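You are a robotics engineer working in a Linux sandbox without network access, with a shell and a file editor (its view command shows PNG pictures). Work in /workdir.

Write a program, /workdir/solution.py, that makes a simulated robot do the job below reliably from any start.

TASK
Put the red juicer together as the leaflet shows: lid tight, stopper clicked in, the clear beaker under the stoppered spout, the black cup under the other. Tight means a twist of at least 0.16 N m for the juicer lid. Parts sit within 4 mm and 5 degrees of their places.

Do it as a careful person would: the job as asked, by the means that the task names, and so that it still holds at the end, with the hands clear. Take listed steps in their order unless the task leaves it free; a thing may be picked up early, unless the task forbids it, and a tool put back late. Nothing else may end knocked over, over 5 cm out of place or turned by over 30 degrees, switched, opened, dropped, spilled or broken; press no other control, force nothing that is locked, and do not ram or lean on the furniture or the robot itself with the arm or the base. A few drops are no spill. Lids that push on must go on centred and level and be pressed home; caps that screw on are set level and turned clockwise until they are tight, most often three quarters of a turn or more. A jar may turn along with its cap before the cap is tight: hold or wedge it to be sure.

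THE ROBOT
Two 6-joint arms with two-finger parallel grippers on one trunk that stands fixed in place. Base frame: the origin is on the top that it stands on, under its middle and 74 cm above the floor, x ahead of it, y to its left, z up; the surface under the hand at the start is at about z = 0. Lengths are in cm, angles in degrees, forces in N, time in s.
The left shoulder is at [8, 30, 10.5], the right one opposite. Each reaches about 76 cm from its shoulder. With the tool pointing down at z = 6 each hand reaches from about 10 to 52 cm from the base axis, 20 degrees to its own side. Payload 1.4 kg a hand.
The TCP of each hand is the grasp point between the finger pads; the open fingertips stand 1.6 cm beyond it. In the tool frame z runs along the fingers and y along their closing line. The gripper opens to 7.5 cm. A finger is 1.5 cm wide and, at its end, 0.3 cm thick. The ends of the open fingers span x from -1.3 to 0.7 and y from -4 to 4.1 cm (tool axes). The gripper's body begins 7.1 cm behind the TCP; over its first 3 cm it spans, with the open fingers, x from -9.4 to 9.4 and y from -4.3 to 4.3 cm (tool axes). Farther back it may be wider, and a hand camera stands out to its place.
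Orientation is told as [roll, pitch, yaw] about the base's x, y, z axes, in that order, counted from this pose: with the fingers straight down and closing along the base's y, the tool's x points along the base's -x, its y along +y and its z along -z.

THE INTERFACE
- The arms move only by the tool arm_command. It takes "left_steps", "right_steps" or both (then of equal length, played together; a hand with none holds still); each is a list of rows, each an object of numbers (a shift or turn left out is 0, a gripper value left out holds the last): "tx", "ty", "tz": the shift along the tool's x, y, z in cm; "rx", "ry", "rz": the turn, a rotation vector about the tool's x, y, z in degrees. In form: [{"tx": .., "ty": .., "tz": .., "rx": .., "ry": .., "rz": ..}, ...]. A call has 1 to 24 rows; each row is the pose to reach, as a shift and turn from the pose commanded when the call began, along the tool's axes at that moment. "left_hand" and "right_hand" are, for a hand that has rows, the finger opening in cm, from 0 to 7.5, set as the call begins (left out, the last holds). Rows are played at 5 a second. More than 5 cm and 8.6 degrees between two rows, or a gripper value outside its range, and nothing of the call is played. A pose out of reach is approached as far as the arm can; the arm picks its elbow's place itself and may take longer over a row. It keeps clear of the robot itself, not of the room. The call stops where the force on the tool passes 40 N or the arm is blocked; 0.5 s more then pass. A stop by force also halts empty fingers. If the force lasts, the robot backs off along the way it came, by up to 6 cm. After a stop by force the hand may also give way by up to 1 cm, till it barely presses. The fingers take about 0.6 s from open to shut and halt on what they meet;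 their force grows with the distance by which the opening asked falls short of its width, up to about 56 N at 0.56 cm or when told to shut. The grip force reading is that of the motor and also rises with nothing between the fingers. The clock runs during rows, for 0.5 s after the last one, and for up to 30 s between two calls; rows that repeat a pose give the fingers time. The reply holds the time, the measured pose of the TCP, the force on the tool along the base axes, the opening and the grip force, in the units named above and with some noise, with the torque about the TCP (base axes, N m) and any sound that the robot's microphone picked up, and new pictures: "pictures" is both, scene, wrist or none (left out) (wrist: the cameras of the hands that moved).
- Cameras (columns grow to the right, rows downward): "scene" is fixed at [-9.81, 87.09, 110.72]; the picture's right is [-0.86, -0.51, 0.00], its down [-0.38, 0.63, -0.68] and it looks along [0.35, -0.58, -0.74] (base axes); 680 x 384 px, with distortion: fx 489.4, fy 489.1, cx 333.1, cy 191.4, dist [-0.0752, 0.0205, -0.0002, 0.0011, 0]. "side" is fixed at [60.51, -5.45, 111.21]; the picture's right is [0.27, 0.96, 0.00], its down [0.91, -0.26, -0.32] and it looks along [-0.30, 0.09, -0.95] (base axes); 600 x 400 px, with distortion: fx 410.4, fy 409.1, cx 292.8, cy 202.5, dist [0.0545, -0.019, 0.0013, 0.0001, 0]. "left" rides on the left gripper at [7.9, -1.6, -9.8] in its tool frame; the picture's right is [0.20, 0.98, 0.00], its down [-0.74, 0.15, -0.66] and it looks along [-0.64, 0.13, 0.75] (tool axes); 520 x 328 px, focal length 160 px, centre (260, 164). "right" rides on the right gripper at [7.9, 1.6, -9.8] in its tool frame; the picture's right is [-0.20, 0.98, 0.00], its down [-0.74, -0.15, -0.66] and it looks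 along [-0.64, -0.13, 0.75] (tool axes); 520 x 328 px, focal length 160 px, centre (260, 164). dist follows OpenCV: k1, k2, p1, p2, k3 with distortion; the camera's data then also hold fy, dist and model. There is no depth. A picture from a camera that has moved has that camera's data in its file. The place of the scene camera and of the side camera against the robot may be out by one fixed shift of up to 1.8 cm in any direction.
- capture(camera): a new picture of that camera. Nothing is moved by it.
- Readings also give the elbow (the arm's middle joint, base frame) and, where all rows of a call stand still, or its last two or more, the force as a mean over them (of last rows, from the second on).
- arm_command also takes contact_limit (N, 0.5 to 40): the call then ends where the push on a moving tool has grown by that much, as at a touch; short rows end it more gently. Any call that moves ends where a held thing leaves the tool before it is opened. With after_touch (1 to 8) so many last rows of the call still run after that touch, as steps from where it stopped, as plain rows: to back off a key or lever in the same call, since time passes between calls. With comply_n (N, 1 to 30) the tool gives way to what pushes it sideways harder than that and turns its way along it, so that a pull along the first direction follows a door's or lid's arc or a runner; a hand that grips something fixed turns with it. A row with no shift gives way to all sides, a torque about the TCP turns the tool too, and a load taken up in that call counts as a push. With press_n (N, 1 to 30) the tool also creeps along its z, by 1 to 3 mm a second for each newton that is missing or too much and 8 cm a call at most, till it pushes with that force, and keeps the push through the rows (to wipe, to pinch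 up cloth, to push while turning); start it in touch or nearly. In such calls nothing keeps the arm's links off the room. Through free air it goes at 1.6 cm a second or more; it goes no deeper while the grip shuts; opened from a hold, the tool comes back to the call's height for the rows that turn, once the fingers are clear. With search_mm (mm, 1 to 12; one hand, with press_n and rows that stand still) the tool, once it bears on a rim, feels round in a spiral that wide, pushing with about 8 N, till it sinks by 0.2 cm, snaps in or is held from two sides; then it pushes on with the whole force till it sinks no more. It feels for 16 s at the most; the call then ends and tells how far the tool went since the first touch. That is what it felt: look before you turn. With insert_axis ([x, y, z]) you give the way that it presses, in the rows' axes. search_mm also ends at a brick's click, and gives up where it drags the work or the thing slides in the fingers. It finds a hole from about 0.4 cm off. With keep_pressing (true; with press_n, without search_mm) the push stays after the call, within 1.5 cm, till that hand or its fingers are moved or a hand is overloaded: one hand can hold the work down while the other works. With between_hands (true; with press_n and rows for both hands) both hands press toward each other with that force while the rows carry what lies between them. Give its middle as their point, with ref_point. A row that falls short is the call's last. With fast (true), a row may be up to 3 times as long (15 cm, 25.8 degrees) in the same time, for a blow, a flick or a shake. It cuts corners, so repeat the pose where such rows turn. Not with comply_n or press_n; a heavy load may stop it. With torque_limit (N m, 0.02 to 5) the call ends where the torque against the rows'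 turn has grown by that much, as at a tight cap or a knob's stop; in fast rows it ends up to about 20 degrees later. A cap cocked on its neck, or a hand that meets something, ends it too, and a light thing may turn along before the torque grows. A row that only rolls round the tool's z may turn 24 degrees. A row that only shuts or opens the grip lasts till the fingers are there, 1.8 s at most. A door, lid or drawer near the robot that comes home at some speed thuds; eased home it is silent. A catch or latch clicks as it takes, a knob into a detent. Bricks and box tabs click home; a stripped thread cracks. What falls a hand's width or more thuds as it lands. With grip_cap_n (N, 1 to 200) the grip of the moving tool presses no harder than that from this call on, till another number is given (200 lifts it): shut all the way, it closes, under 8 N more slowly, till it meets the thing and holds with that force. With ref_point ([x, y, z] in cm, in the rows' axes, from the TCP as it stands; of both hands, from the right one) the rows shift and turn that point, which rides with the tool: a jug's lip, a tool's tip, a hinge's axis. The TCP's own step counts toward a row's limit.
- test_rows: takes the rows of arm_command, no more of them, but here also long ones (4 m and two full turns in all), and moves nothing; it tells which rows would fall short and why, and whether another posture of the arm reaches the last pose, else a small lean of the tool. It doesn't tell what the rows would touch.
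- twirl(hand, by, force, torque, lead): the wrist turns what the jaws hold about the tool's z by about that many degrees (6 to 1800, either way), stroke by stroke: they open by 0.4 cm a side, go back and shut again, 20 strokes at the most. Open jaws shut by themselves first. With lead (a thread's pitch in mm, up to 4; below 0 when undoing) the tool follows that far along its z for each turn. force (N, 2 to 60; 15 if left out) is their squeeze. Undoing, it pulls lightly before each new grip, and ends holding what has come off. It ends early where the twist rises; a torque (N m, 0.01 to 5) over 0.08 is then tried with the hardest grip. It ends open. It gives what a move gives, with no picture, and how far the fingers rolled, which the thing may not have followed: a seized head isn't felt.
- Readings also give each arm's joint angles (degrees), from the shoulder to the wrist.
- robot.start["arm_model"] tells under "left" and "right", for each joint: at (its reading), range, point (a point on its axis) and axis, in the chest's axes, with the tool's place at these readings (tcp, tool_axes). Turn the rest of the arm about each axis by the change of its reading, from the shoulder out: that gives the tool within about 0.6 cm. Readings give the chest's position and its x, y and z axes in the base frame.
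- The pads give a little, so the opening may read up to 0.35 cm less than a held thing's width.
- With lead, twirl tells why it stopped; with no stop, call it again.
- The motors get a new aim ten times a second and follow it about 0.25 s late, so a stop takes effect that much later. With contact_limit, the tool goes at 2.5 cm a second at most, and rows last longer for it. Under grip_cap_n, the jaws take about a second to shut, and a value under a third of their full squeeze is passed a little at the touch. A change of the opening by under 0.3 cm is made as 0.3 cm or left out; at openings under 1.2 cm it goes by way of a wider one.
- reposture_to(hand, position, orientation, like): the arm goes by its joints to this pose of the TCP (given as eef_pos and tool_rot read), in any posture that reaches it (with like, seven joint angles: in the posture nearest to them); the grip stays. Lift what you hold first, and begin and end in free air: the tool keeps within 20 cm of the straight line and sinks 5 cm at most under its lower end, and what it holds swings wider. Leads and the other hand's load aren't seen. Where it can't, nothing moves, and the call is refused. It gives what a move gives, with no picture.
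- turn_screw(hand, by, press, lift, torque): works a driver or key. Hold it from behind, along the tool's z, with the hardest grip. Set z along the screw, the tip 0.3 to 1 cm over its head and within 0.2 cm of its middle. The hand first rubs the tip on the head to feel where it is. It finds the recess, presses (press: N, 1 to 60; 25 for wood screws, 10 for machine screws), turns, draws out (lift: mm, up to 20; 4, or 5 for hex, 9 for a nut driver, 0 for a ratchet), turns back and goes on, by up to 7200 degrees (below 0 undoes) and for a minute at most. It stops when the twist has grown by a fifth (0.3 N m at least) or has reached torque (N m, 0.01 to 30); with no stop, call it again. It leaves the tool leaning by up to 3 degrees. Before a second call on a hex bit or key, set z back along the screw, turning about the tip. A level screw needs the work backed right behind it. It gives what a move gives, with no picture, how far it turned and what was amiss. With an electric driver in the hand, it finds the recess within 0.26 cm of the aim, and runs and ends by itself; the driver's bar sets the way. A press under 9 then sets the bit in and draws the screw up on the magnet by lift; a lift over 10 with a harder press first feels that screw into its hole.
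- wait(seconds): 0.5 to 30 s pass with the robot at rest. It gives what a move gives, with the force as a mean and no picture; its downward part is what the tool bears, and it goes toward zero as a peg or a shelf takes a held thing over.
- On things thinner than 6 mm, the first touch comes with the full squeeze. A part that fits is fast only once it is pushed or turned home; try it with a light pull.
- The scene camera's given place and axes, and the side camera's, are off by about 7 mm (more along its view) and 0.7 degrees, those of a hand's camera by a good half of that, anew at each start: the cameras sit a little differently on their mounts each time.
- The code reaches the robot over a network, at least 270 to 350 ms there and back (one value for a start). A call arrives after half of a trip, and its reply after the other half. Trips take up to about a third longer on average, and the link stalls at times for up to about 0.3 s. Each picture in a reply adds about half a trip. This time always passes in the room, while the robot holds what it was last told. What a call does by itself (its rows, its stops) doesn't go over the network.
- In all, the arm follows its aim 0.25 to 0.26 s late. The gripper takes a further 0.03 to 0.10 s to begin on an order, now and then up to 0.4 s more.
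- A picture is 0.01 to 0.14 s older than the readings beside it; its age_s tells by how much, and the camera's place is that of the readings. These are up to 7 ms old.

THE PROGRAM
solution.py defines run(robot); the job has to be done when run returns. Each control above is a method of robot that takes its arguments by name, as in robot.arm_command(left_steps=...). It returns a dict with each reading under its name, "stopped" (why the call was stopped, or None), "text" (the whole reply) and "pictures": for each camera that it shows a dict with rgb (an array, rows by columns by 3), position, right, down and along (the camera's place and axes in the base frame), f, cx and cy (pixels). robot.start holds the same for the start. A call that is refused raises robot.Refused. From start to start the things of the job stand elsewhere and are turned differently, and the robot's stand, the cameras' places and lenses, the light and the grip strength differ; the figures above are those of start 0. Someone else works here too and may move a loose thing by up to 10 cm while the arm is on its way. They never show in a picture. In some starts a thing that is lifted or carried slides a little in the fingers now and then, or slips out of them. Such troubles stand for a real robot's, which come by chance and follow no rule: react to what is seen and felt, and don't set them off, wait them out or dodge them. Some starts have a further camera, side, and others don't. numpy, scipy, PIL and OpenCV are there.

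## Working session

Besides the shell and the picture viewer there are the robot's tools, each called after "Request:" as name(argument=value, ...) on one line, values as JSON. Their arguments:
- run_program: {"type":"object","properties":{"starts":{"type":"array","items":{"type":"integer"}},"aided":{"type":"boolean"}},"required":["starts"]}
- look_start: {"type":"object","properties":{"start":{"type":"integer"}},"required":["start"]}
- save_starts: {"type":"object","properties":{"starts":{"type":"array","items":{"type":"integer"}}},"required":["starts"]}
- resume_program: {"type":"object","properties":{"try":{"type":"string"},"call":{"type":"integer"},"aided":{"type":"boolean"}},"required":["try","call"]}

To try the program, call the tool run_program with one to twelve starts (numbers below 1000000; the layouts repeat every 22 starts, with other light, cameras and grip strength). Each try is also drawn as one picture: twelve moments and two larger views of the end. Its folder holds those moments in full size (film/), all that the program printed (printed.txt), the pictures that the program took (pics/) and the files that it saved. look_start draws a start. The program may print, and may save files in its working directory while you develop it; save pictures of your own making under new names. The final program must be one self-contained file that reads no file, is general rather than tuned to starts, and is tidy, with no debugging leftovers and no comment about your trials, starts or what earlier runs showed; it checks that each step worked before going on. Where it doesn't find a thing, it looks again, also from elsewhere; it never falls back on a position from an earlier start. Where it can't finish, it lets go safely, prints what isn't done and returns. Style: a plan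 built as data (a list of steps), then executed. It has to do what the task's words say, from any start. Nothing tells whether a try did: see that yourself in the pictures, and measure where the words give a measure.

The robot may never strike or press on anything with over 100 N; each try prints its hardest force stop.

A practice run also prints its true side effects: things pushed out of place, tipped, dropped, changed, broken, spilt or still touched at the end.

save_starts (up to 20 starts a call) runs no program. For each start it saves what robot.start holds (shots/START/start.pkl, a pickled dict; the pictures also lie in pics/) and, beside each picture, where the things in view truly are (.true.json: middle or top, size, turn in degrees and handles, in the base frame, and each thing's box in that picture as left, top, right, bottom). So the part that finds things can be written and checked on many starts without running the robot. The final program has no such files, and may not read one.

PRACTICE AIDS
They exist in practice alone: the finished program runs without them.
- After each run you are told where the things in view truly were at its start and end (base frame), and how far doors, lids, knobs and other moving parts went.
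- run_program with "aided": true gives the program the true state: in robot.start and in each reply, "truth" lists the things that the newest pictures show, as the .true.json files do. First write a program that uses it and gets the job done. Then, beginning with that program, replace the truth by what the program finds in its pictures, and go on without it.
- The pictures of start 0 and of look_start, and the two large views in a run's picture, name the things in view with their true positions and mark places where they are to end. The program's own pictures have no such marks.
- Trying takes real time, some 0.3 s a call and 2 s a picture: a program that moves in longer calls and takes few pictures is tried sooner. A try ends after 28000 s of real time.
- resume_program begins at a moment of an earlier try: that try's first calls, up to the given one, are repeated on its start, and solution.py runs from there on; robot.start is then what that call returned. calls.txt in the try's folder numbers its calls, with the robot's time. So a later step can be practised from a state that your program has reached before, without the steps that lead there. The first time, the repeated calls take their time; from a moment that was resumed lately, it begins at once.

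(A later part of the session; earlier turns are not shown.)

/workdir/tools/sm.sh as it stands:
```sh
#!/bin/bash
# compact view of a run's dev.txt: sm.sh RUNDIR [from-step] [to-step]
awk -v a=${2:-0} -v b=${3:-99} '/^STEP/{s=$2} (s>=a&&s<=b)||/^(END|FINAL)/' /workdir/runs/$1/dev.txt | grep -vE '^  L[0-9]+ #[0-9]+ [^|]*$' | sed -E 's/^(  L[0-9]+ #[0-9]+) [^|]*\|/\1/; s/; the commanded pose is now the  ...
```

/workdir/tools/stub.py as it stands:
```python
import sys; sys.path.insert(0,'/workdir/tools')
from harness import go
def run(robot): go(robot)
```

View /workdir/runs/023_start37/film.png

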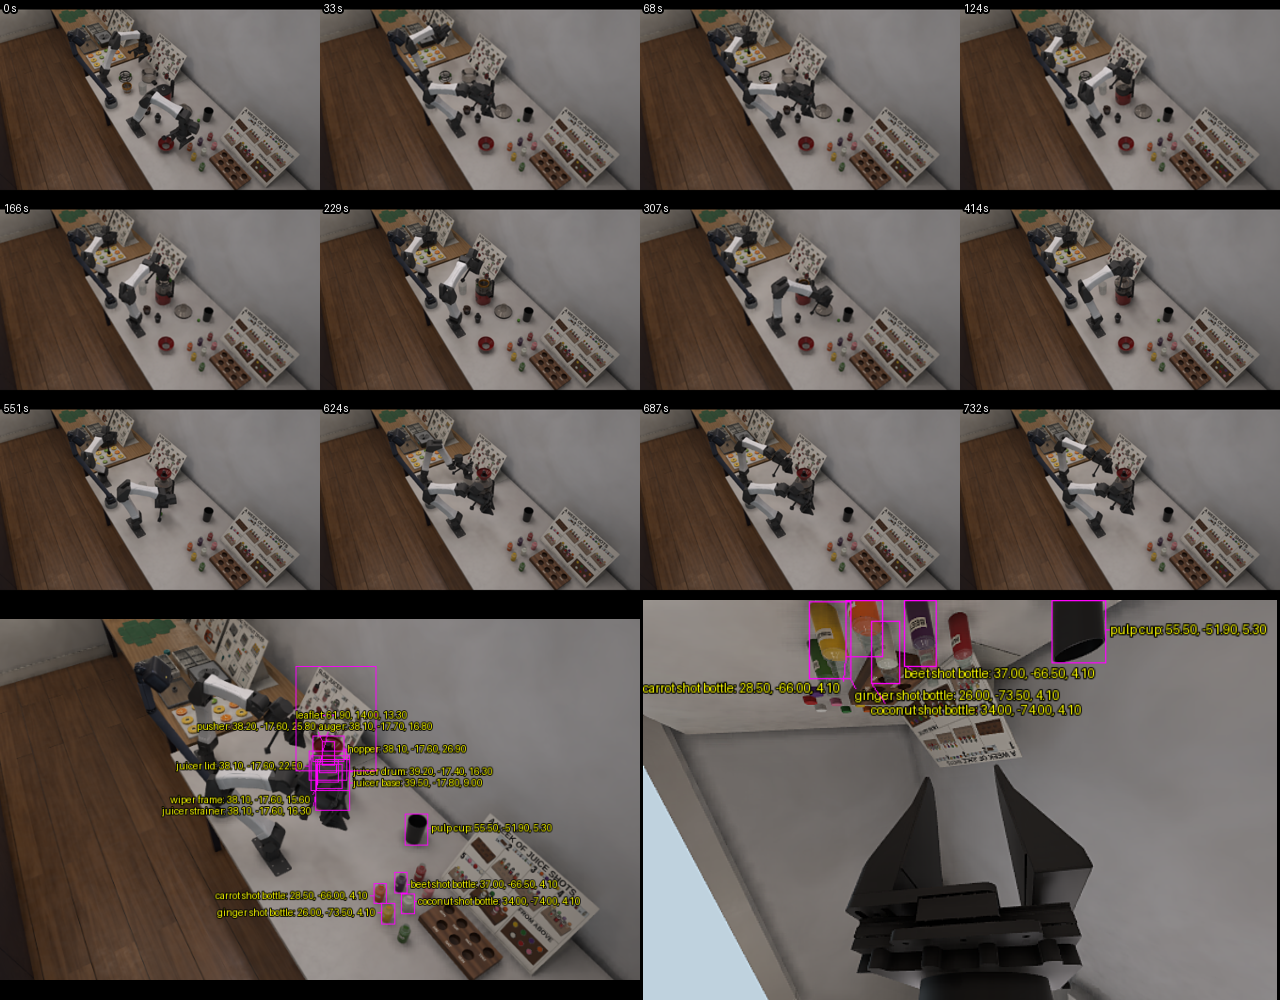

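```bash
cd /workdir; cp solution.py /workdir/view/fallback_023.py; tail -12 runs/023_start37/calls.txt | cut -c1-200; ls runs/023_start37 runs/023_start37/film; cat tools/map.py tools/nw.py
```

```text
364 664.0 s arm_command
365 665.4 s arm_command
366 668.1 s arm_command
367 668.4 s capture
368 669.3 s capture
369 669.9 s capture
370 687.0 s capture
371 687.5 s capture
372 708.1 s capture
373 708.7 s capture
374 730.8 s capture
375 731.3 s capture
runs/023_start37:
calls.txt
film
film.png
pics
printed.txt
solution.py

runs/023_start37/film:
00_0s.png
01_33s.png
02_68s.png
03_124s.png
04_166s.png
05_229s.png
06_307s.png
07_414s.png
08_551s.png
09_624s.png
10_687s.png
11_732s.png
from harness import *
def cmap(c,out,xr=(0,75),yr=(-75,75),k=7,extra=()):
    im=np.full((int((xr[1]-xr[0])*k),int((yr[1]-yr[0])*k),3),255,np.uint8);P=lambda p:(int((yr[1]-p[1])*k),int((xr[1]-p[0])*k))
    D=c.clutter.data
    for p in D[np.argsort(D[:,2])]: cv2.circle(im,P(p),int(.7*k),(int(max(0,230-p[2]*14)),)*2+(255,),-1)
    for n,F in c.scene().items():
        for p in apply(F,PARTS[n].skin): cv2.circle(im,P(p),1,(200,80,0),-1)
        cv2.putText(im,n[:3],P(F[:3,3]),0,.45,(0,0,0))
    for t in c.robot.truth.values():
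        if t['name'] not in NAMES:
            for x in (-1,1):
                for y in (-1,1): cv2.circle(im,P(apply(standing(*t['centre'][:2],0,t['yaw']),(x*t['size'][0]/2,y*t['size'][1]/2,0))),2,(0,160,0),-1)
    for p in extra: cv2.circle(im,P(p),2,(255,0,255),-1)
    for s in (-30,0,30): cv2.circle(im,P((8 if s else 0,s)),5*k,(90,90,90),1)
    if out: cv2.imwrite('/workdir/view/'+out,im)
    return im
def ck(run,k): return pickle.load(open(glob.glob('/workdir/runs/%s/ck%d.pkl'%(run,k))[0],'rb'))
if __name__=='__main__':
    cv2.imwrite('/workdir/view/map.png',np.vstack([cmap(ck(a.split(':')[0],int(a.split(':')[1])),None,k=6) for a in sys.argv[1:]]))
# replay a 'no free way' : nw.py RUN step call name
from dev import *
from job import *
import harness
from harness import fm
run,k,call,name=sys.argv[1],int(sys.argv[2]),int(sys.argv[3]),sys.argv[4]
c=pickle.load(open(f'/workdir/runs/{run}/ck{k}.pkl','rb'));harness.C=c
L={n:(m,kw,r) for n,m,kw,r in pickle.load(open(f'/workdir/runs/{run}/log.pkl','rb'))}
def at(n):
    while 'left_eef_pos' not in L[n][2]: n-=1
    for h in c.hands: h.tool.reading=read_pose(L[n][2],h.side);h.opening=L[n][2][h.side+'_grip_width']
h,g,seat=choose_transfer(c,name);at(call)
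c.things[name].reset(h.tool,inverse(g),SNUG);h.load=name
P=Placing(c,h,seat);sp=c.space(h,c.scene(name));load=(name,c.things[name].local)
ends=np.array([h.joints,sp.chain.solve(P.tool(P.way))]);print(fm(ends[0],0),fm(ends[1],0),sp.chain.leeway(ends))
print(['table','robot','column','clutter']+list(sp.parts));print(np.round(sp.clearances(ends,h.opening,load),1))
J=np.linspace(*ends,12);print(np.round(np.c_[sp.clearances(J,h.opening,load).min(1),sp.clearances(J,h.opening,load).argmin(1),sp.chain.leeway(J)],1).T)
t=time.time();r=sp.path(*ends,h.opening,load);print(None if r is None else np.round(r),time.time()-t)
```

```bash
cd /workdir; cp tools/stub.py solution.py; tools/sm.sh 022_start0 1 3 | head -50; tools/py tools/map.py 022_start0:1 022_start0:2; time tools/py tools/feas.py 022_start0:2
```

```text
STEP 1 turn_base call 24 sim68 real133 cpu19
  best_turn -150 base (47 -4) -102 cpu37
  stroke #24 right tilt70 -103.125
  escape #24 11
  escape #24 8
  squeeze #33 base's post 2.2
  inspected #38 bas true(0.0 0.0 0.0) y0 t0 err(0.0 0.0 0.0) y0 t0
 aside #38 pusher
 transfer #38 pusher right tilt40 from (34 -3 0) to (36 -18)
  squeeze #44 pusher 2.45
  L6 #47 pus true(10.0 3.9 3.0) t1 err(0.1 -0.3 0.0) t1
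  lower #54 h-0.01 floor-1.2 off (0.08 -0.04) F (-1 -0 5)
 aside #58 strainer
 transfer #58 strainer right tilt55 from (46 10 -0) to (22 -18)
  escape #58 1
  escape #58 10
  squeeze #68 strainer 0.3
  L10 #71 str true(3.0 -11.3 2.6) t8 err(0.4 0.1 0.4) t0
  escape #71 13
  escape #71 2
  lower #78 h0.45 floor-1.2 off (0.34 0.18) F (-1 -0 4)
  feel #80 5.0 [('the right tool went since the first touch', [-0.23, -0.56, 0.08])]
  lower #81 h0.27 floor-1.2 off (0.47 -0.17) F (-0 0 7)
  stroke #85 right tilt60 -52.27979626255933
  squeeze #91 base's post 3.0
  inspected #96 bas true(0.0 0.0 0.0) y0 t0 err(0.0 0.0 0.0) y0 t0
  stroke #96 right tilt70 -6.833567775611186
  squeeze #106 base's post 3.0
  inspected #111 bas true(0.0 0.0 0.0) y0 t0 err(0.0 0.0 0.0) y0 t0
STEP 2 fit drum call 111 sim270 real515 cpu53
Could not set the drum on the base: no grip takes the drum to its place.
 let_go #113
Could not set the drum on the base: no grip takes the drum to its place.
 let_go #115
Could not set the drum on the base: no grip takes the drum to its place.
 let_go #117
Could not set the drum on the base: no grip takes the drum to its place.
 let_go #119
FINAL !!dru(26.4 -6.8 -12.5)y169 t0 !!wip(-7.7 -18.5 -0.6)y-12 t0 !!str(41.7 -25.3 -0.6)y0 t0 !!aug(21.1 -34.2 -0.6)y0 t0 !!lid(50.6 2.9 -6.5)y0 t0 !!
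END GAVE UP at 2 set the drum on the base call 121 sim270 real555 cpu63 MB340
022_start0:2  FAIL no grip takes the drum to its place t2
real	0m2.335s
user	0m2.049s
sys	0m0.284s
```

View /workdir/view/map.png

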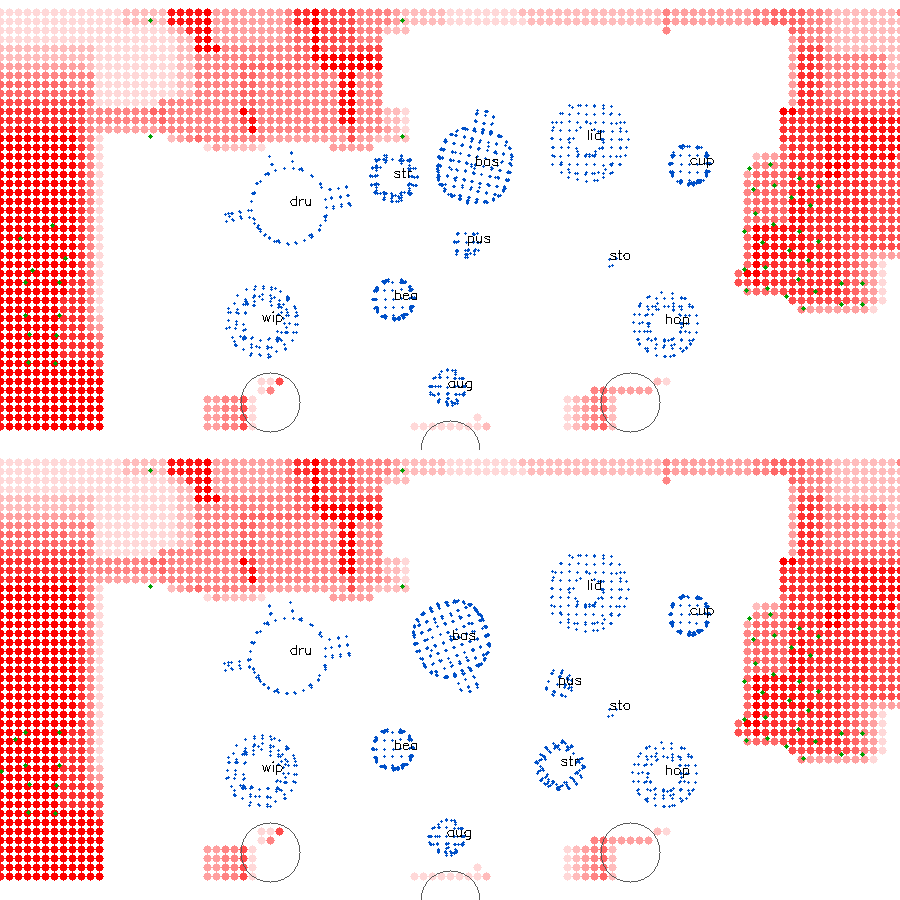

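```bash
cd /workdir; ls -d runs/*/ck1.pkl | tr '\n' ' '; ls -d runs/019_*/survey.pkl | sed 's/runs.019_start//; s/.survey.pkl//' | tr '\n' ' '; cat tools/dev.py; ls tools; grep -l "survey.pkl" tools/*.py; du -sh runs
```

```text
runs/009_start0/ck1.pkl runs/020_start0/ck1.pkl runs/020_start1/ck1.pkl runs/020_start12/ck1.pkl runs/020_start4/ck1.pkl runs/021_start0/ck1.pkl runs/021_start1/ck1.pkl runs/021_start11/ck1.pkl runs/021_start12/ck1.pkl runs/021_start3/ck1.pkl runs/021_start4/ck1.pkl runs/021_start6/ck1.pkl runs/021_start9/ck1.pkl runs/022_start0/ck1.pkl runs/022_start10/ck1.pkl runs/022_start13/ck1.pkl runs/022_start2/ck1.pkl runs/022_start4/ck1.pkl runs/022_start5/ck1.pkl runs/022_start7/ck1.pkl runs/022_start8/ck1.pkl 1 10 12 13 15 16 18 2 21 3 5 7 import sys; sys.path.insert(0,'/workdir/src')
import pickle,json,glob,os,time,cv2,numpy as np
np.set_printoptions(precision=2,suppress=True,linewidth=170)
from geometry import *
NAMES={'juicer base':'base','juicer drum':'drum','wiper frame':'wiper','juicer strainer':'strainer','auger':'auger','hopper':'hopper','pusher':'pusher','juice beaker':'beaker','pulp cup':'cup','juicer lid':'lid','spout stopper':'stopper'}
OFF={'base':(0,1.43),'drum':(-.23,1.09)}
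def load(s):
    d=pickle.load(open(f'/workdir/shots/{s}/start.pkl','rb'));T={}
    for f in glob.glob(f'/workdir/shots/{s}/pics/*.true.json'):
        for t in json.load(open(f))['things']: T[t['name']]=t
    return d,T
def save(name,rgb): cv2.imwrite('/workdir/view/'+name,cv2.cvtColor(np.ascontiguousarray(rgb),cv2.COLOR_RGB2BGR))
def true_poses(truth,tilt=3):
    return {NAMES[t['name']]:standing(*t['centre'][:2],t['foot_top_z'][0],t['yaw'])@standing(*-np.array(OFF.get(NAMES[t['name']],(0.,0.)))) for t in truth if t['name'] in NAMES and t['tilt']<tilt}
def true_clutter(truth):
    from parts import circle
    P=[[500,0,0]];D=None
    for t in truth:
        if 'bottle' in t['name']: P+=[np.r_[t['centre'][:2],z] for z in range(0,9,2)]
        if t['name']=='leaflet': D=t['centre'][1]
    if D is not None: P+=[(52.3+z*.5,D+y,z) for y in range(-20,21,2) for z in range(0,27,2)]
    return np.array(P,float)
__pycache__
ba.py
build.py
common.py
crop.py
dev.py
ds.py
ed.py
err.py
err2.py
err3.py
feas.py
fit0.py
fr.py
g2.py
g3.py
g4.py
harness.py
kin.py
ko.py
last.sh
map.py
models0.py
mont.py
nw.py
p.json
pm.py
py
rz.py
sheet.py
sm.sh
stub.py
survey.py
t1.py
t2.py
t3.py
t4.py
tab.py
wires.py
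xlib.py
xp.py
zoom.py
tools/ds.py
2.1G	runs
```

```bash
cd /workdir; sed -i 's/go(robot)/go(robot,upto=1)/' solution.py; cat solution.py
```

```text
import sys; sys.path.insert(0,'/workdir/tools')
from harness import go
def run(robot): go(robot,upto=1)
```

Request:
run_program(starts=[14,37,16,17,18,19,20,21], aided=true)

```text
start 14: the program ran to its end; ended at 100 s after 26 calls; force stops 0; side effects: none; picture: runs/024_start14/film.png
truly, at the start (base frame, cm): juicer base middle [37.4, 17.9, 9.0], turned -177.0 degrees; juicer drum middle [42.7, 50.3, 3.8], turned -88.0 degrees; wiper frame middle [16.2, 65.0, 2.5], turned 129.0 degrees; juicer strainer middle [15.6, 41.2, 3.2], turned 57.0 degrees; auger middle [18.6, 17.5, 3.7], turned 134.0 degrees; hopper middle [35.9, 0.7, 2.6], turned -109.0 degrees; pusher middle [19.7, 7.5, 4.5], turned -132.0 degrees; juice beaker middle [28.0, 42.7, 5.3], turned 23.0 degrees; pulp cup middle [26.3, -18.2, 5.3], turned -14.0 degrees; juicer lid middle [54.9, 4.2, 3.8], turned -77.0 degrees; spout stopper middle [10.8, 0.1, 1.3], turned 117.0 degrees; beet shot bottle middle [37.0, -26.5, 4.1], turned -121.0 degrees; melon shot bottle middle [43.0, -34.2, 4.1], turned -113.0 degrees; berry shot bottle middle [45.5, -27.0, 4.1], turned -80.0 degrees; coconut shot bottle middle [34.0, -34.0, 4.1], turned -117.0 degrees; carrot shot bottle middle [28.5, -26.0, 4.1], turned -84.0 degrees
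truly, at the end (base frame, cm): juicer base middle [37.4, 17.9, 9.0], turned -177.0 degrees; juicer drum middle [42.7, 50.3, 3.8], turned -88.0 degrees; wiper frame middle [16.2, 65.0, 2.5], turned 129.0 degrees; juicer strainer middle [15.6, 41.2, 3.2], turned 57.0 degrees; auger middle [18.6, 17.5, 3.7], turned 134.0 degrees; hopper middle [35.9, 0.7, 2.6], turned -109.0 degrees; pusher middle [19.7, 7.5, 4.5], turned -132.0 degrees; juice beaker middle [28.0, 42.7, 5.3], turned 23.0 degrees; pulp cup middle [26.3, -18.2, 5.3], turned -14.0 degrees; juicer lid middle [54.9, 4.2, 3.8], turned -77.0 degrees; spout stopper middle [10.8, 0.1, 1.3], turned 117.0 degrees; kale shot bottle middle [26.0, -42.0, 4.1], turned -88.0 degrees; ginger shot bottle middle [26.0, -33.5, 4.1], turned -125.0 degrees; coconut shot bottle middle [34.0, -34.0, 4.1], turned -117.0 degrees; week rack middle [41.0, -52.0, 1.5], turned -90.0 degrees; carrot shot bottle middle [28.5, -26.0, 4.1], turned -84.0 degrees
done

start 37: the program ran to its end; ended at 98 s after 26 calls; force stops 0; side effects: none; picture: runs/024_start37/film.png
truly, at the start (base frame, cm): juicer base middle [39.5, -17.8, 9.0], turned -92.0 degrees; juicer drum middle [42.8, 11.6, 3.8], turned -86.0 degrees; wiper frame middle [23.7, 22.9, 2.5], turned 128.0 degrees; juicer strainer middle [18.0, 7.3, 3.2], turned 175.0 degrees; auger middle [20.1, -22.5, 3.7], turned -77.0 degrees; hopper middle [15.6, -56.2, 2.6], turned -34.0 degrees; pusher middle [22.8, -34.2, 4.5], turned -27.0 degrees; juice beaker middle [28.0, -2.0, 5.3], turned -89.0 degrees; pulp cup middle [55.5, -51.9, 5.3], turned -179.0 degrees; juicer lid middle [44.6, -36.6, 3.8], turned -155.0 degrees; spout stopper middle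 [48.7, -50.5, 1.3], turned 62.0 degrees; carrot shot bottle middle [28.5, -66.0, 4.1], turned -84.0 degrees; ginger shot bottle middle [26.0, -73.5, 4.1], turned -125.0 degrees; beet shot bottle middle [37.0, -66.5, 4.1], turned -121.0 degrees; coconut shot bottle middle [34.0, -74.0, 4.1], turned -117.0 degrees; kale shot bottle middle [26.0, -82.0, 4.1], turned -88.0 degrees
truly, at the end (base frame, cm): juicer base middle [39.5, -17.8, 9.0], turned -92.0 degrees; juicer drum middle [42.8, 11.6, 3.8], turned -86.0 degrees; wiper frame middle [23.7, 22.9, 2.5], turned 128.0 degrees; juicer strainer middle [18.0, 7.3, 3.2], turned 175.0 degrees; auger middle [20.1, -22.5, 3.7], turned -77.0 degrees; hopper middle [15.6, -56.2, 2.6], turned -34.0 degrees; pusher middle [22.8, -34.2, 4.5], turned -27.0 degrees; juice beaker middle [28.0, -2.0, 5.3], turned -89.0 degrees; pulp cup middle [55.5, -51.9, 5.3], turned -179.0 degrees; juicer lid middle [44.6, -36.6, 3.8], turned -155.0 degrees; spout stopper middle [48.7, -50.5, 1.3], turned 62.0 degrees; orange slice middle [25.2, 52.9, 1.7], turned -90.0 degrees; kiwi slice middle [16.8, 52.9, 1.7], turned 178.0 degrees; pineapple ring middle [33.6, 52.9, 1.7], turned 111.0 degrees; pineapple ring middle [25.2, 61.3, 1.7], turned -23.0 degrees; fruit board middle [21.0, 61.3, 0.6], turned -90.0 degrees
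done

start 16: the program ran to its end; ended at 99 s after 26 calls; force stops 0; side effects: none; picture: runs/024_start16/film.png
truly, at the start (base frame, cm): juicer base middle [53.6, 9.3, 9.0], turned 130.0 degrees; juicer drum middle [40.7, 34.7, 3.8], turned -79.0 degrees; wiper frame middle [13.9, 50.6, 2.5], turned -109.0 degrees; juicer strainer middle [20.1, 18.5, 3.2], turned -76.0 degrees; auger middle [35.4, 10.4, 3.7], turned -119.0 degrees; hopper middle [17.7, -10.0, 2.6], turned -12.0 degrees; pusher middle [15.5, 3.3, 4.5], turned 84.0 degrees; juice beaker middle [22.4, 36.7, 5.3], turned 66.0 degrees; pulp cup middle [45.3, -26.4, 5.3], turned 143.0 degrees; juicer lid middle [40.6, -10.3, 3.8], turned -11.0 degrees; spout stopper middle [25.5, -29.2, 1.3], turned 123.0 degrees; beet shot bottle middle [37.0, -36.5, 4.1], turned -121.0 degrees; berry shot bottle middle [45.5, -37.0, 4.1], turned -80.0 degrees; carrot shot bottle middle [28.5, -36.0, 4.1], turned -84.0 degrees; melon shot bottle middle [43.0, -44.2, 4.1], turned -113.0 degrees; coconut shot bottle middle [34.0, -44.0, 4.1], turned -117.0 degrees
truly, at the end (base frame, cm): juicer base middle [53.6, 9.3, 9.0], turned 130.0 degrees; juicer drum middle [40.7, 34.7, 3.8], turned -79.0 degrees; wiper frame middle [13.9, 50.6, 2.5], turned -109.0 degrees; juicer strainer middle [20.1, 18.5, 3.2], turned -76.0 degrees; auger middle [35.4, 10.4, 3.7], turned -119.0 degrees; hopper middle [17.7, -10.0, 2.6], turned -12.0 degrees; pusher middle [15.5, 3.3, 4.5], turned 84.0 degrees; juice beaker middle [22.4, 36.7, 5.3], turned 66.0 degrees; pulp cup middle [45.3, -26.4, 5.3], turned 143.0 degrees; juicer lid middle [40.6, -10.3, 3.8], turned -11.0 degrees; spout stopper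 middle [25.5, -29.2, 1.3], turned 123.0 degrees; kale shot bottle middle [26.0, -52.0, 4.1], turned -88.0 degrees; ginger shot bottle middle [26.0, -43.5, 4.1], turned -125.0 degrees; coconut shot bottle middle [34.0, -44.0, 4.1], turned -117.0 degrees; carrot shot bottle middle [28.5, -36.0, 4.1], turned -84.0 degrees; beet shot bottle middle [37.0, -36.5, 4.1], turned -121.0 degrees
done

start 17: the program ran to its end; ended at 99 s after 26 calls; force stops 0; side effects: none; picture: runs/024_start17/film.png
truly, at the start (base frame, cm): juicer base middle [45.3, 2.7, 9.0], turned 77.0 degrees; juicer drum middle [41.0, 30.4, 3.8], turned -71.0 degrees; wiper frame middle [19.3, 35.8, 2.5], turned 14.0 degrees; juicer strainer middle [14.0, 7.9, 3.2], turned -140.0 degrees; auger middle [26.1, 0.1, 3.7], turned -74.0 degrees; hopper middle [18.0, -20.0, 2.6], turned 100.0 degrees; pusher middle [10.8, -4.3, 4.5], turned -176.0 degrees; juice beaker middle [27.9, 11.7, 5.3], turned -67.0 degrees; pulp cup middle [26.9, -34.2, 5.3], turned 87.0 degrees; juicer lid middle [52.9, -19.0, 3.8], turned 175.0 degrees; spout stopper middle [40.4, -14.5, 1.3], turned 50.0 degrees; beet shot bottle middle [37.0, -46.5, 4.1], turned -121.0 degrees; berry shot bottle middle [45.5, -47.0, 4.1], turned -80.0 degrees; carrot shot bottle middle [28.5, -46.0, 4.1], turned -84.0 degrees; leaflet middle [61.9, 34.0, 13.3], turned -90.0 degrees; melon shot bottle middle [43.0, -54.2, 4.1], turned -113.0 degrees
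truly, at the end (base frame, cm): juicer base middle [45.3, 2.7, 9.0], turned 77.0 degrees; juicer drum middle [41.0, 30.4, 3.8], turned -71.0 degrees; wiper frame middle [19.3, 35.8, 2.5], turned 14.0 degrees; juicer strainer middle [14.0, 7.9, 3.2], turned -140.0 degrees; auger middle [26.1, 0.1, 3.7], turned -74.0 degrees; hopper middle [18.0, -20.0, 2.6], turned 100.0 degrees; pusher middle [10.8, -4.3, 4.5], turned -176.0 degrees; juice beaker middle [27.9, 11.7, 5.3], turned -67.0 degrees; pulp cup middle [26.9, -34.2, 5.3], turned 87.0 degrees; juicer lid middle [52.9, -19.0, 3.8], turned 175.0 degrees; spout stopper middle [40.4, -14.5, 1.3], turned 50.0 degrees; ginger shot bottle middle [26.0, -53.5, 4.1], turned -125.0 degrees; carrot shot bottle middle [28.5, -46.0, 4.1], turned -84.0 degrees; coconut shot bottle middle [34.0, -54.0, 4.1], turned -117.0 degrees; beet shot bottle middle [37.0, -46.5, 4.1], turned -121.0 degrees; kale shot bottle middle [26.0, -62.0, 4.1], turned -88.0 degrees
done

start 18: the program ran to its end; ended at 100 s after 26 calls; force stops 0; side effects: none; picture: runs/024_start18/film.png
truly, at the start (base frame, cm): juicer base middle [44.4, -6.8, 9.0], turned 95.0 degrees; juicer drum middle [43.1, 21.9, 3.8], turned -84.0 degrees; wiper frame middle [24.5, 34.3, 2.5], turned -55.0 degrees; juicer strainer middle [32.4, -21.2, 3.2], turned -4.0 degrees; auger middle [12.7, 1.6, 3.7], turned -146.0 degrees; hopper middle [24.4, -42.2, 2.6], turned -164.0 degrees; pusher middle [16.5, -20.0, 4.5], turned -166.0 degrees; juice beaker middle [26.5, 13.0, 5.3], turned -168.0 degrees; pulp cup middle [52.7, -42.2, 5.3], turned -101.0 degrees; juicer lid middle [51.9, -23.5, 3.8], turned 89.0 degrees; spout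 stopper middle [35.9, -44.4, 1.3], turned 93.0 degrees; carrot shot bottle middle [28.5, -56.0, 4.1], turned -84.0 degrees; ginger shot bottle middle [26.0, -63.5, 4.1], turned -125.0 degrees; beet shot bottle middle [37.0, -56.5, 4.1], turned -121.0 degrees; coconut shot bottle middle [34.0, -64.0, 4.1], turned -117.0 degrees; leaflet middle [61.9, 24.0, 13.3], turned -90.0 degrees
truly, at the end (base frame, cm): juicer base middle [44.4, -6.8, 9.0], turned 95.0 degrees; juicer drum middle [43.1, 21.9, 3.8], turned -84.0 degrees; wiper frame middle [24.5, 34.3, 2.5], turned -55.0 degrees; juicer strainer middle [32.4, -21.2, 3.2], turned -4.0 degrees; auger middle [12.7, 1.6, 3.7], turned -146.0 degrees; hopper middle [24.4, -42.2, 2.6], turned -164.0 degrees; pusher middle [16.5, -20.0, 4.5], turned -166.0 degrees; juice beaker middle [26.5, 13.0, 5.3], turned -168.0 degrees; pulp cup middle [52.7, -42.2, 5.3], turned -101.0 degrees; juicer lid middle [51.9, -23.5, 3.8], turned 89.0 degrees; spout stopper middle [35.9, -44.4, 1.3], turned 93.0 degrees; carrot shot bottle middle [28.5, -56.0, 4.1], turned -84.0 degrees; beet shot bottle middle [37.0, -56.5, 4.1], turned -121.0 degrees; ginger shot bottle middle [26.0, -63.5, 4.1], turned -125.0 degrees; coconut shot bottle middle [34.0, -64.0, 4.1], turned -117.0 degrees; orange slice middle [25.2, 62.9, 1.7], turned -90.0 degrees
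done

start 19: the program ran to its end; ended at 98 s after 26 calls; force stops 0; side effects: none; picture: runs/024_start19/film.png
truly, at the start (base frame, cm): juicer base middle [44.9, -16.0, 9.0], turned -90.0 degrees; juicer drum middle [43.1, 11.9, 3.8], turned -84.0 degrees; wiper frame middle [19.5, 22.5, 2.5], turned 80.0 degrees; juicer strainer middle [25.8, -4.6, 3.2], turned 122.0 degrees; auger middle [20.4, -15.9, 3.7], turned -82.0 degrees; hopper middle [15.9, -50.4, 2.6], turned -11.0 degrees; pusher middle [37.1, -54.8, 4.5], turned 5.0 degrees; juice beaker middle [14.0, 7.5, 5.3], turned 53.0 degrees; pulp cup middle [46.6, -56.4, 5.3], turned 112.0 degrees; juicer lid middle [48.3, -37.3, 3.8], turned -153.0 degrees; spout stopper middle [28.4, -29.8, 1.3], turned 114.0 degrees; carrot shot bottle middle [28.5, -66.0, 4.1], turned -84.0 degrees; ginger shot bottle middle [26.0, -73.5, 4.1], turned -125.0 degrees; beet shot bottle middle [37.0, -66.5, 4.1], turned -121.0 degrees; coconut shot bottle middle [34.0, -74.0, 4.1], turned -117.0 degrees; kale shot bottle middle [26.0, -82.0, 4.1], turned -88.0 degrees
truly, at the end (base frame, cm): juicer base middle [44.9, -16.0, 9.0], turned -90.0 degrees; juicer drum middle [43.1, 11.9, 3.8], turned -84.0 degrees; wiper frame middle [19.5, 22.5, 2.5], turned 80.0 degrees; juicer strainer middle [25.8, -4.6, 3.2], turned 122.0 degrees; auger middle [20.4, -15.9, 3.7], turned -82.0 degrees; hopper middle [15.9, -50.4, 2.6], turned -11.0 degrees; pusher middle [37.1, -54.8, 4.5], turned 5.0 degrees; juice beaker middle [14.0, 7.5, 5.3], turned 53.0 degrees; pulp cup middle [46.6, -56.4, 5.3], turned 112.0 degrees; juicer lid middle [48.3, -37.3, 3.8], turned -153.0 degrees; spout stopper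 middle [28.4, -29.8, 1.3], turned 114.0 degrees; orange slice middle [25.2, 52.9, 1.7], turned -90.0 degrees; pineapple ring middle [33.6, 52.9, 1.7], turned 111.0 degrees; kiwi slice middle [16.8, 52.9, 1.7], turned 178.0 degrees; pineapple ring middle [25.2, 61.3, 1.7], turned -23.0 degrees; orange slice middle [33.6, 61.3, 1.7], turned 44.0 degrees
done

start 20: the program ran to its end; ended at 85 s after 26 calls; force stops 0; side effects: none; picture: runs/024_start20/film.png
truly, at the start (base frame, cm): juicer base middle [40.4, 33.8, 9.0], turned -160.0 degrees; juicer drum middle [38.2, 73.5, 3.8], turned -75.0 degrees; wiper frame middle [19.6, 68.7, 2.5], turned -90.0 degrees; juicer strainer middle [20.5, 32.3, 3.2], turned -131.0 degrees; auger middle [30.8, 52.7, 3.7], turned -180.0 degrees; hopper middle [31.9, 9.7, 2.6], turned 68.0 degrees; pusher middle [7.1, 14.8, 4.5], turned 17.0 degrees; juice beaker middle [10.3, 51.2, 5.3], turned 169.0 degrees; pulp cup middle [33.1, -7.0, 5.3], turned 56.0 degrees; juicer lid middle [51.0, 13.4, 3.8], turned 4.0 degrees; spout stopper middle [11.5, 5.9, 1.3], turned 10.0 degrees; melon shot bottle middle [43.0, -24.2, 4.1], turned -113.0 degrees; coconut shot bottle middle [34.0, -24.0, 4.1], turned -117.0 degrees; beet shot bottle middle [37.0, -16.5, 4.1], turned -121.0 degrees; berry shot bottle middle [45.5, -17.0, 4.1], turned -80.0 degrees; week rack middle [41.0, -42.0, 1.5], turned -90.0 degrees
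truly, at the end (base frame, cm): juicer base middle [40.4, 33.8, 9.0], turned -160.0 degrees; juicer drum middle [38.2, 73.5, 3.8], turned -75.0 degrees; wiper frame middle [19.6, 68.7, 2.5], turned -90.0 degrees; juicer strainer middle [20.5, 32.3, 3.2], turned -131.0 degrees; auger middle [30.8, 52.7, 3.7], turned -180.0 degrees; hopper middle [31.9, 9.7, 2.6], turned 68.0 degrees; pusher middle [7.1, 14.8, 4.5], turned 17.0 degrees; juice beaker middle [10.3, 51.2, 5.3], turned 169.0 degrees; pulp cup middle [33.1, -7.0, 5.3], turned 56.0 degrees; juicer lid middle [51.0, 13.4, 3.8], turned 4.0 degrees; spout stopper middle [11.5, 5.9, 1.3], turned 10.0 degrees; kale shot bottle middle [26.0, -32.0, 4.1], turned -88.0 degrees; week rack middle [41.0, -42.0, 1.5], turned -90.0 degrees; ginger shot bottle middle [26.0, -23.5, 4.1], turned -125.0 degrees; coconut shot bottle middle [34.0, -24.0, 4.1], turned -117.0 degrees; melon shot bottle middle [43.0, -24.2, 4.1], turned -113.0 degrees
done

start 21: the program ran to its end; ended at 83 s after 26 calls; force stops 0; side effects: none; picture: runs/024_start21/film.png
truly, at the start (base frame, cm): juicer base middle [38.1, 17.3, 9.0], turned 107.0 degrees; juicer drum middle [37.9, 60.9, 3.8], turned -5.0 degrees; wiper frame middle [11.4, 47.5, 2.5], turned -152.0 degrees; juicer strainer middle [22.1, 32.5, 3.2], turned -82.0 degrees; auger middle [15.9, 20.3, 3.7], turned 172.0 degrees; hopper middle [14.4, -14.4, 2.6], turned 27.0 degrees; pusher middle [43.7, 33.7, 4.5], turned 15.0 degrees; juice beaker middle [29.9, 43.1, 5.3], turned 163.0 degrees; pulp cup middle [19.8, 6.8, 5.3], turned 66.0 degrees; juicer lid middle [43.2, -1.6, 3.8], turned -91.0 degrees; spout stopper middle [30.5, 4.4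, 1.3], turned -94.0 degrees; beet shot bottle middle [37.0, -26.5, 4.1], turned -121.0 degrees; melon shot bottle middle [43.0, -34.2, 4.1], turned -113.0 degrees; berry shot bottle middle [45.5, -27.0, 4.1], turned -80.0 degrees; coconut shot bottle middle [34.0, -34.0, 4.1], turned -117.0 degrees; carrot shot bottle middle [28.5, -26.0, 4.1], turned -84.0 degrees
truly, at the end (base frame, cm): juicer base middle [38.1, 17.3, 9.0], turned 107.0 degrees; juicer drum middle [37.9, 60.9, 3.8], turned -5.0 degrees; wiper frame middle [11.4, 47.5, 2.5], turned -152.0 degrees; juicer strainer middle [22.1, 32.5, 3.2], turned -82.0 degrees; auger middle [15.9, 20.3, 3.7], turned 172.0 degrees; hopper middle [14.4, -14.4, 2.6], turned 27.0 degrees; pusher middle [43.7, 33.7, 4.5], turned 15.0 degrees; juice beaker middle [29.9, 43.1, 5.3], turned 163.0 degrees; pulp cup middle [19.8, 6.8, 5.3], turned 66.0 degrees; juicer lid middle [43.2, -1.6, 3.8], turned -91.0 degrees; spout stopper middle [30.5, 4.4, 1.3], turned -94.0 degrees; kale shot bottle middle [26.0, -42.0, 4.1], turned -88.0 degrees; ginger shot bottle middle [26.0, -33.5, 4.1], turned -125.0 degrees; coconut shot bottle middle [34.0, -34.0, 4.1], turned -117.0 degrees; week rack middle [41.0, -52.0, 1.5], turned -90.0 degrees; melon shot bottle middle [43.0, -34.2, 4.1], turned -113.0 degrees
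done
```

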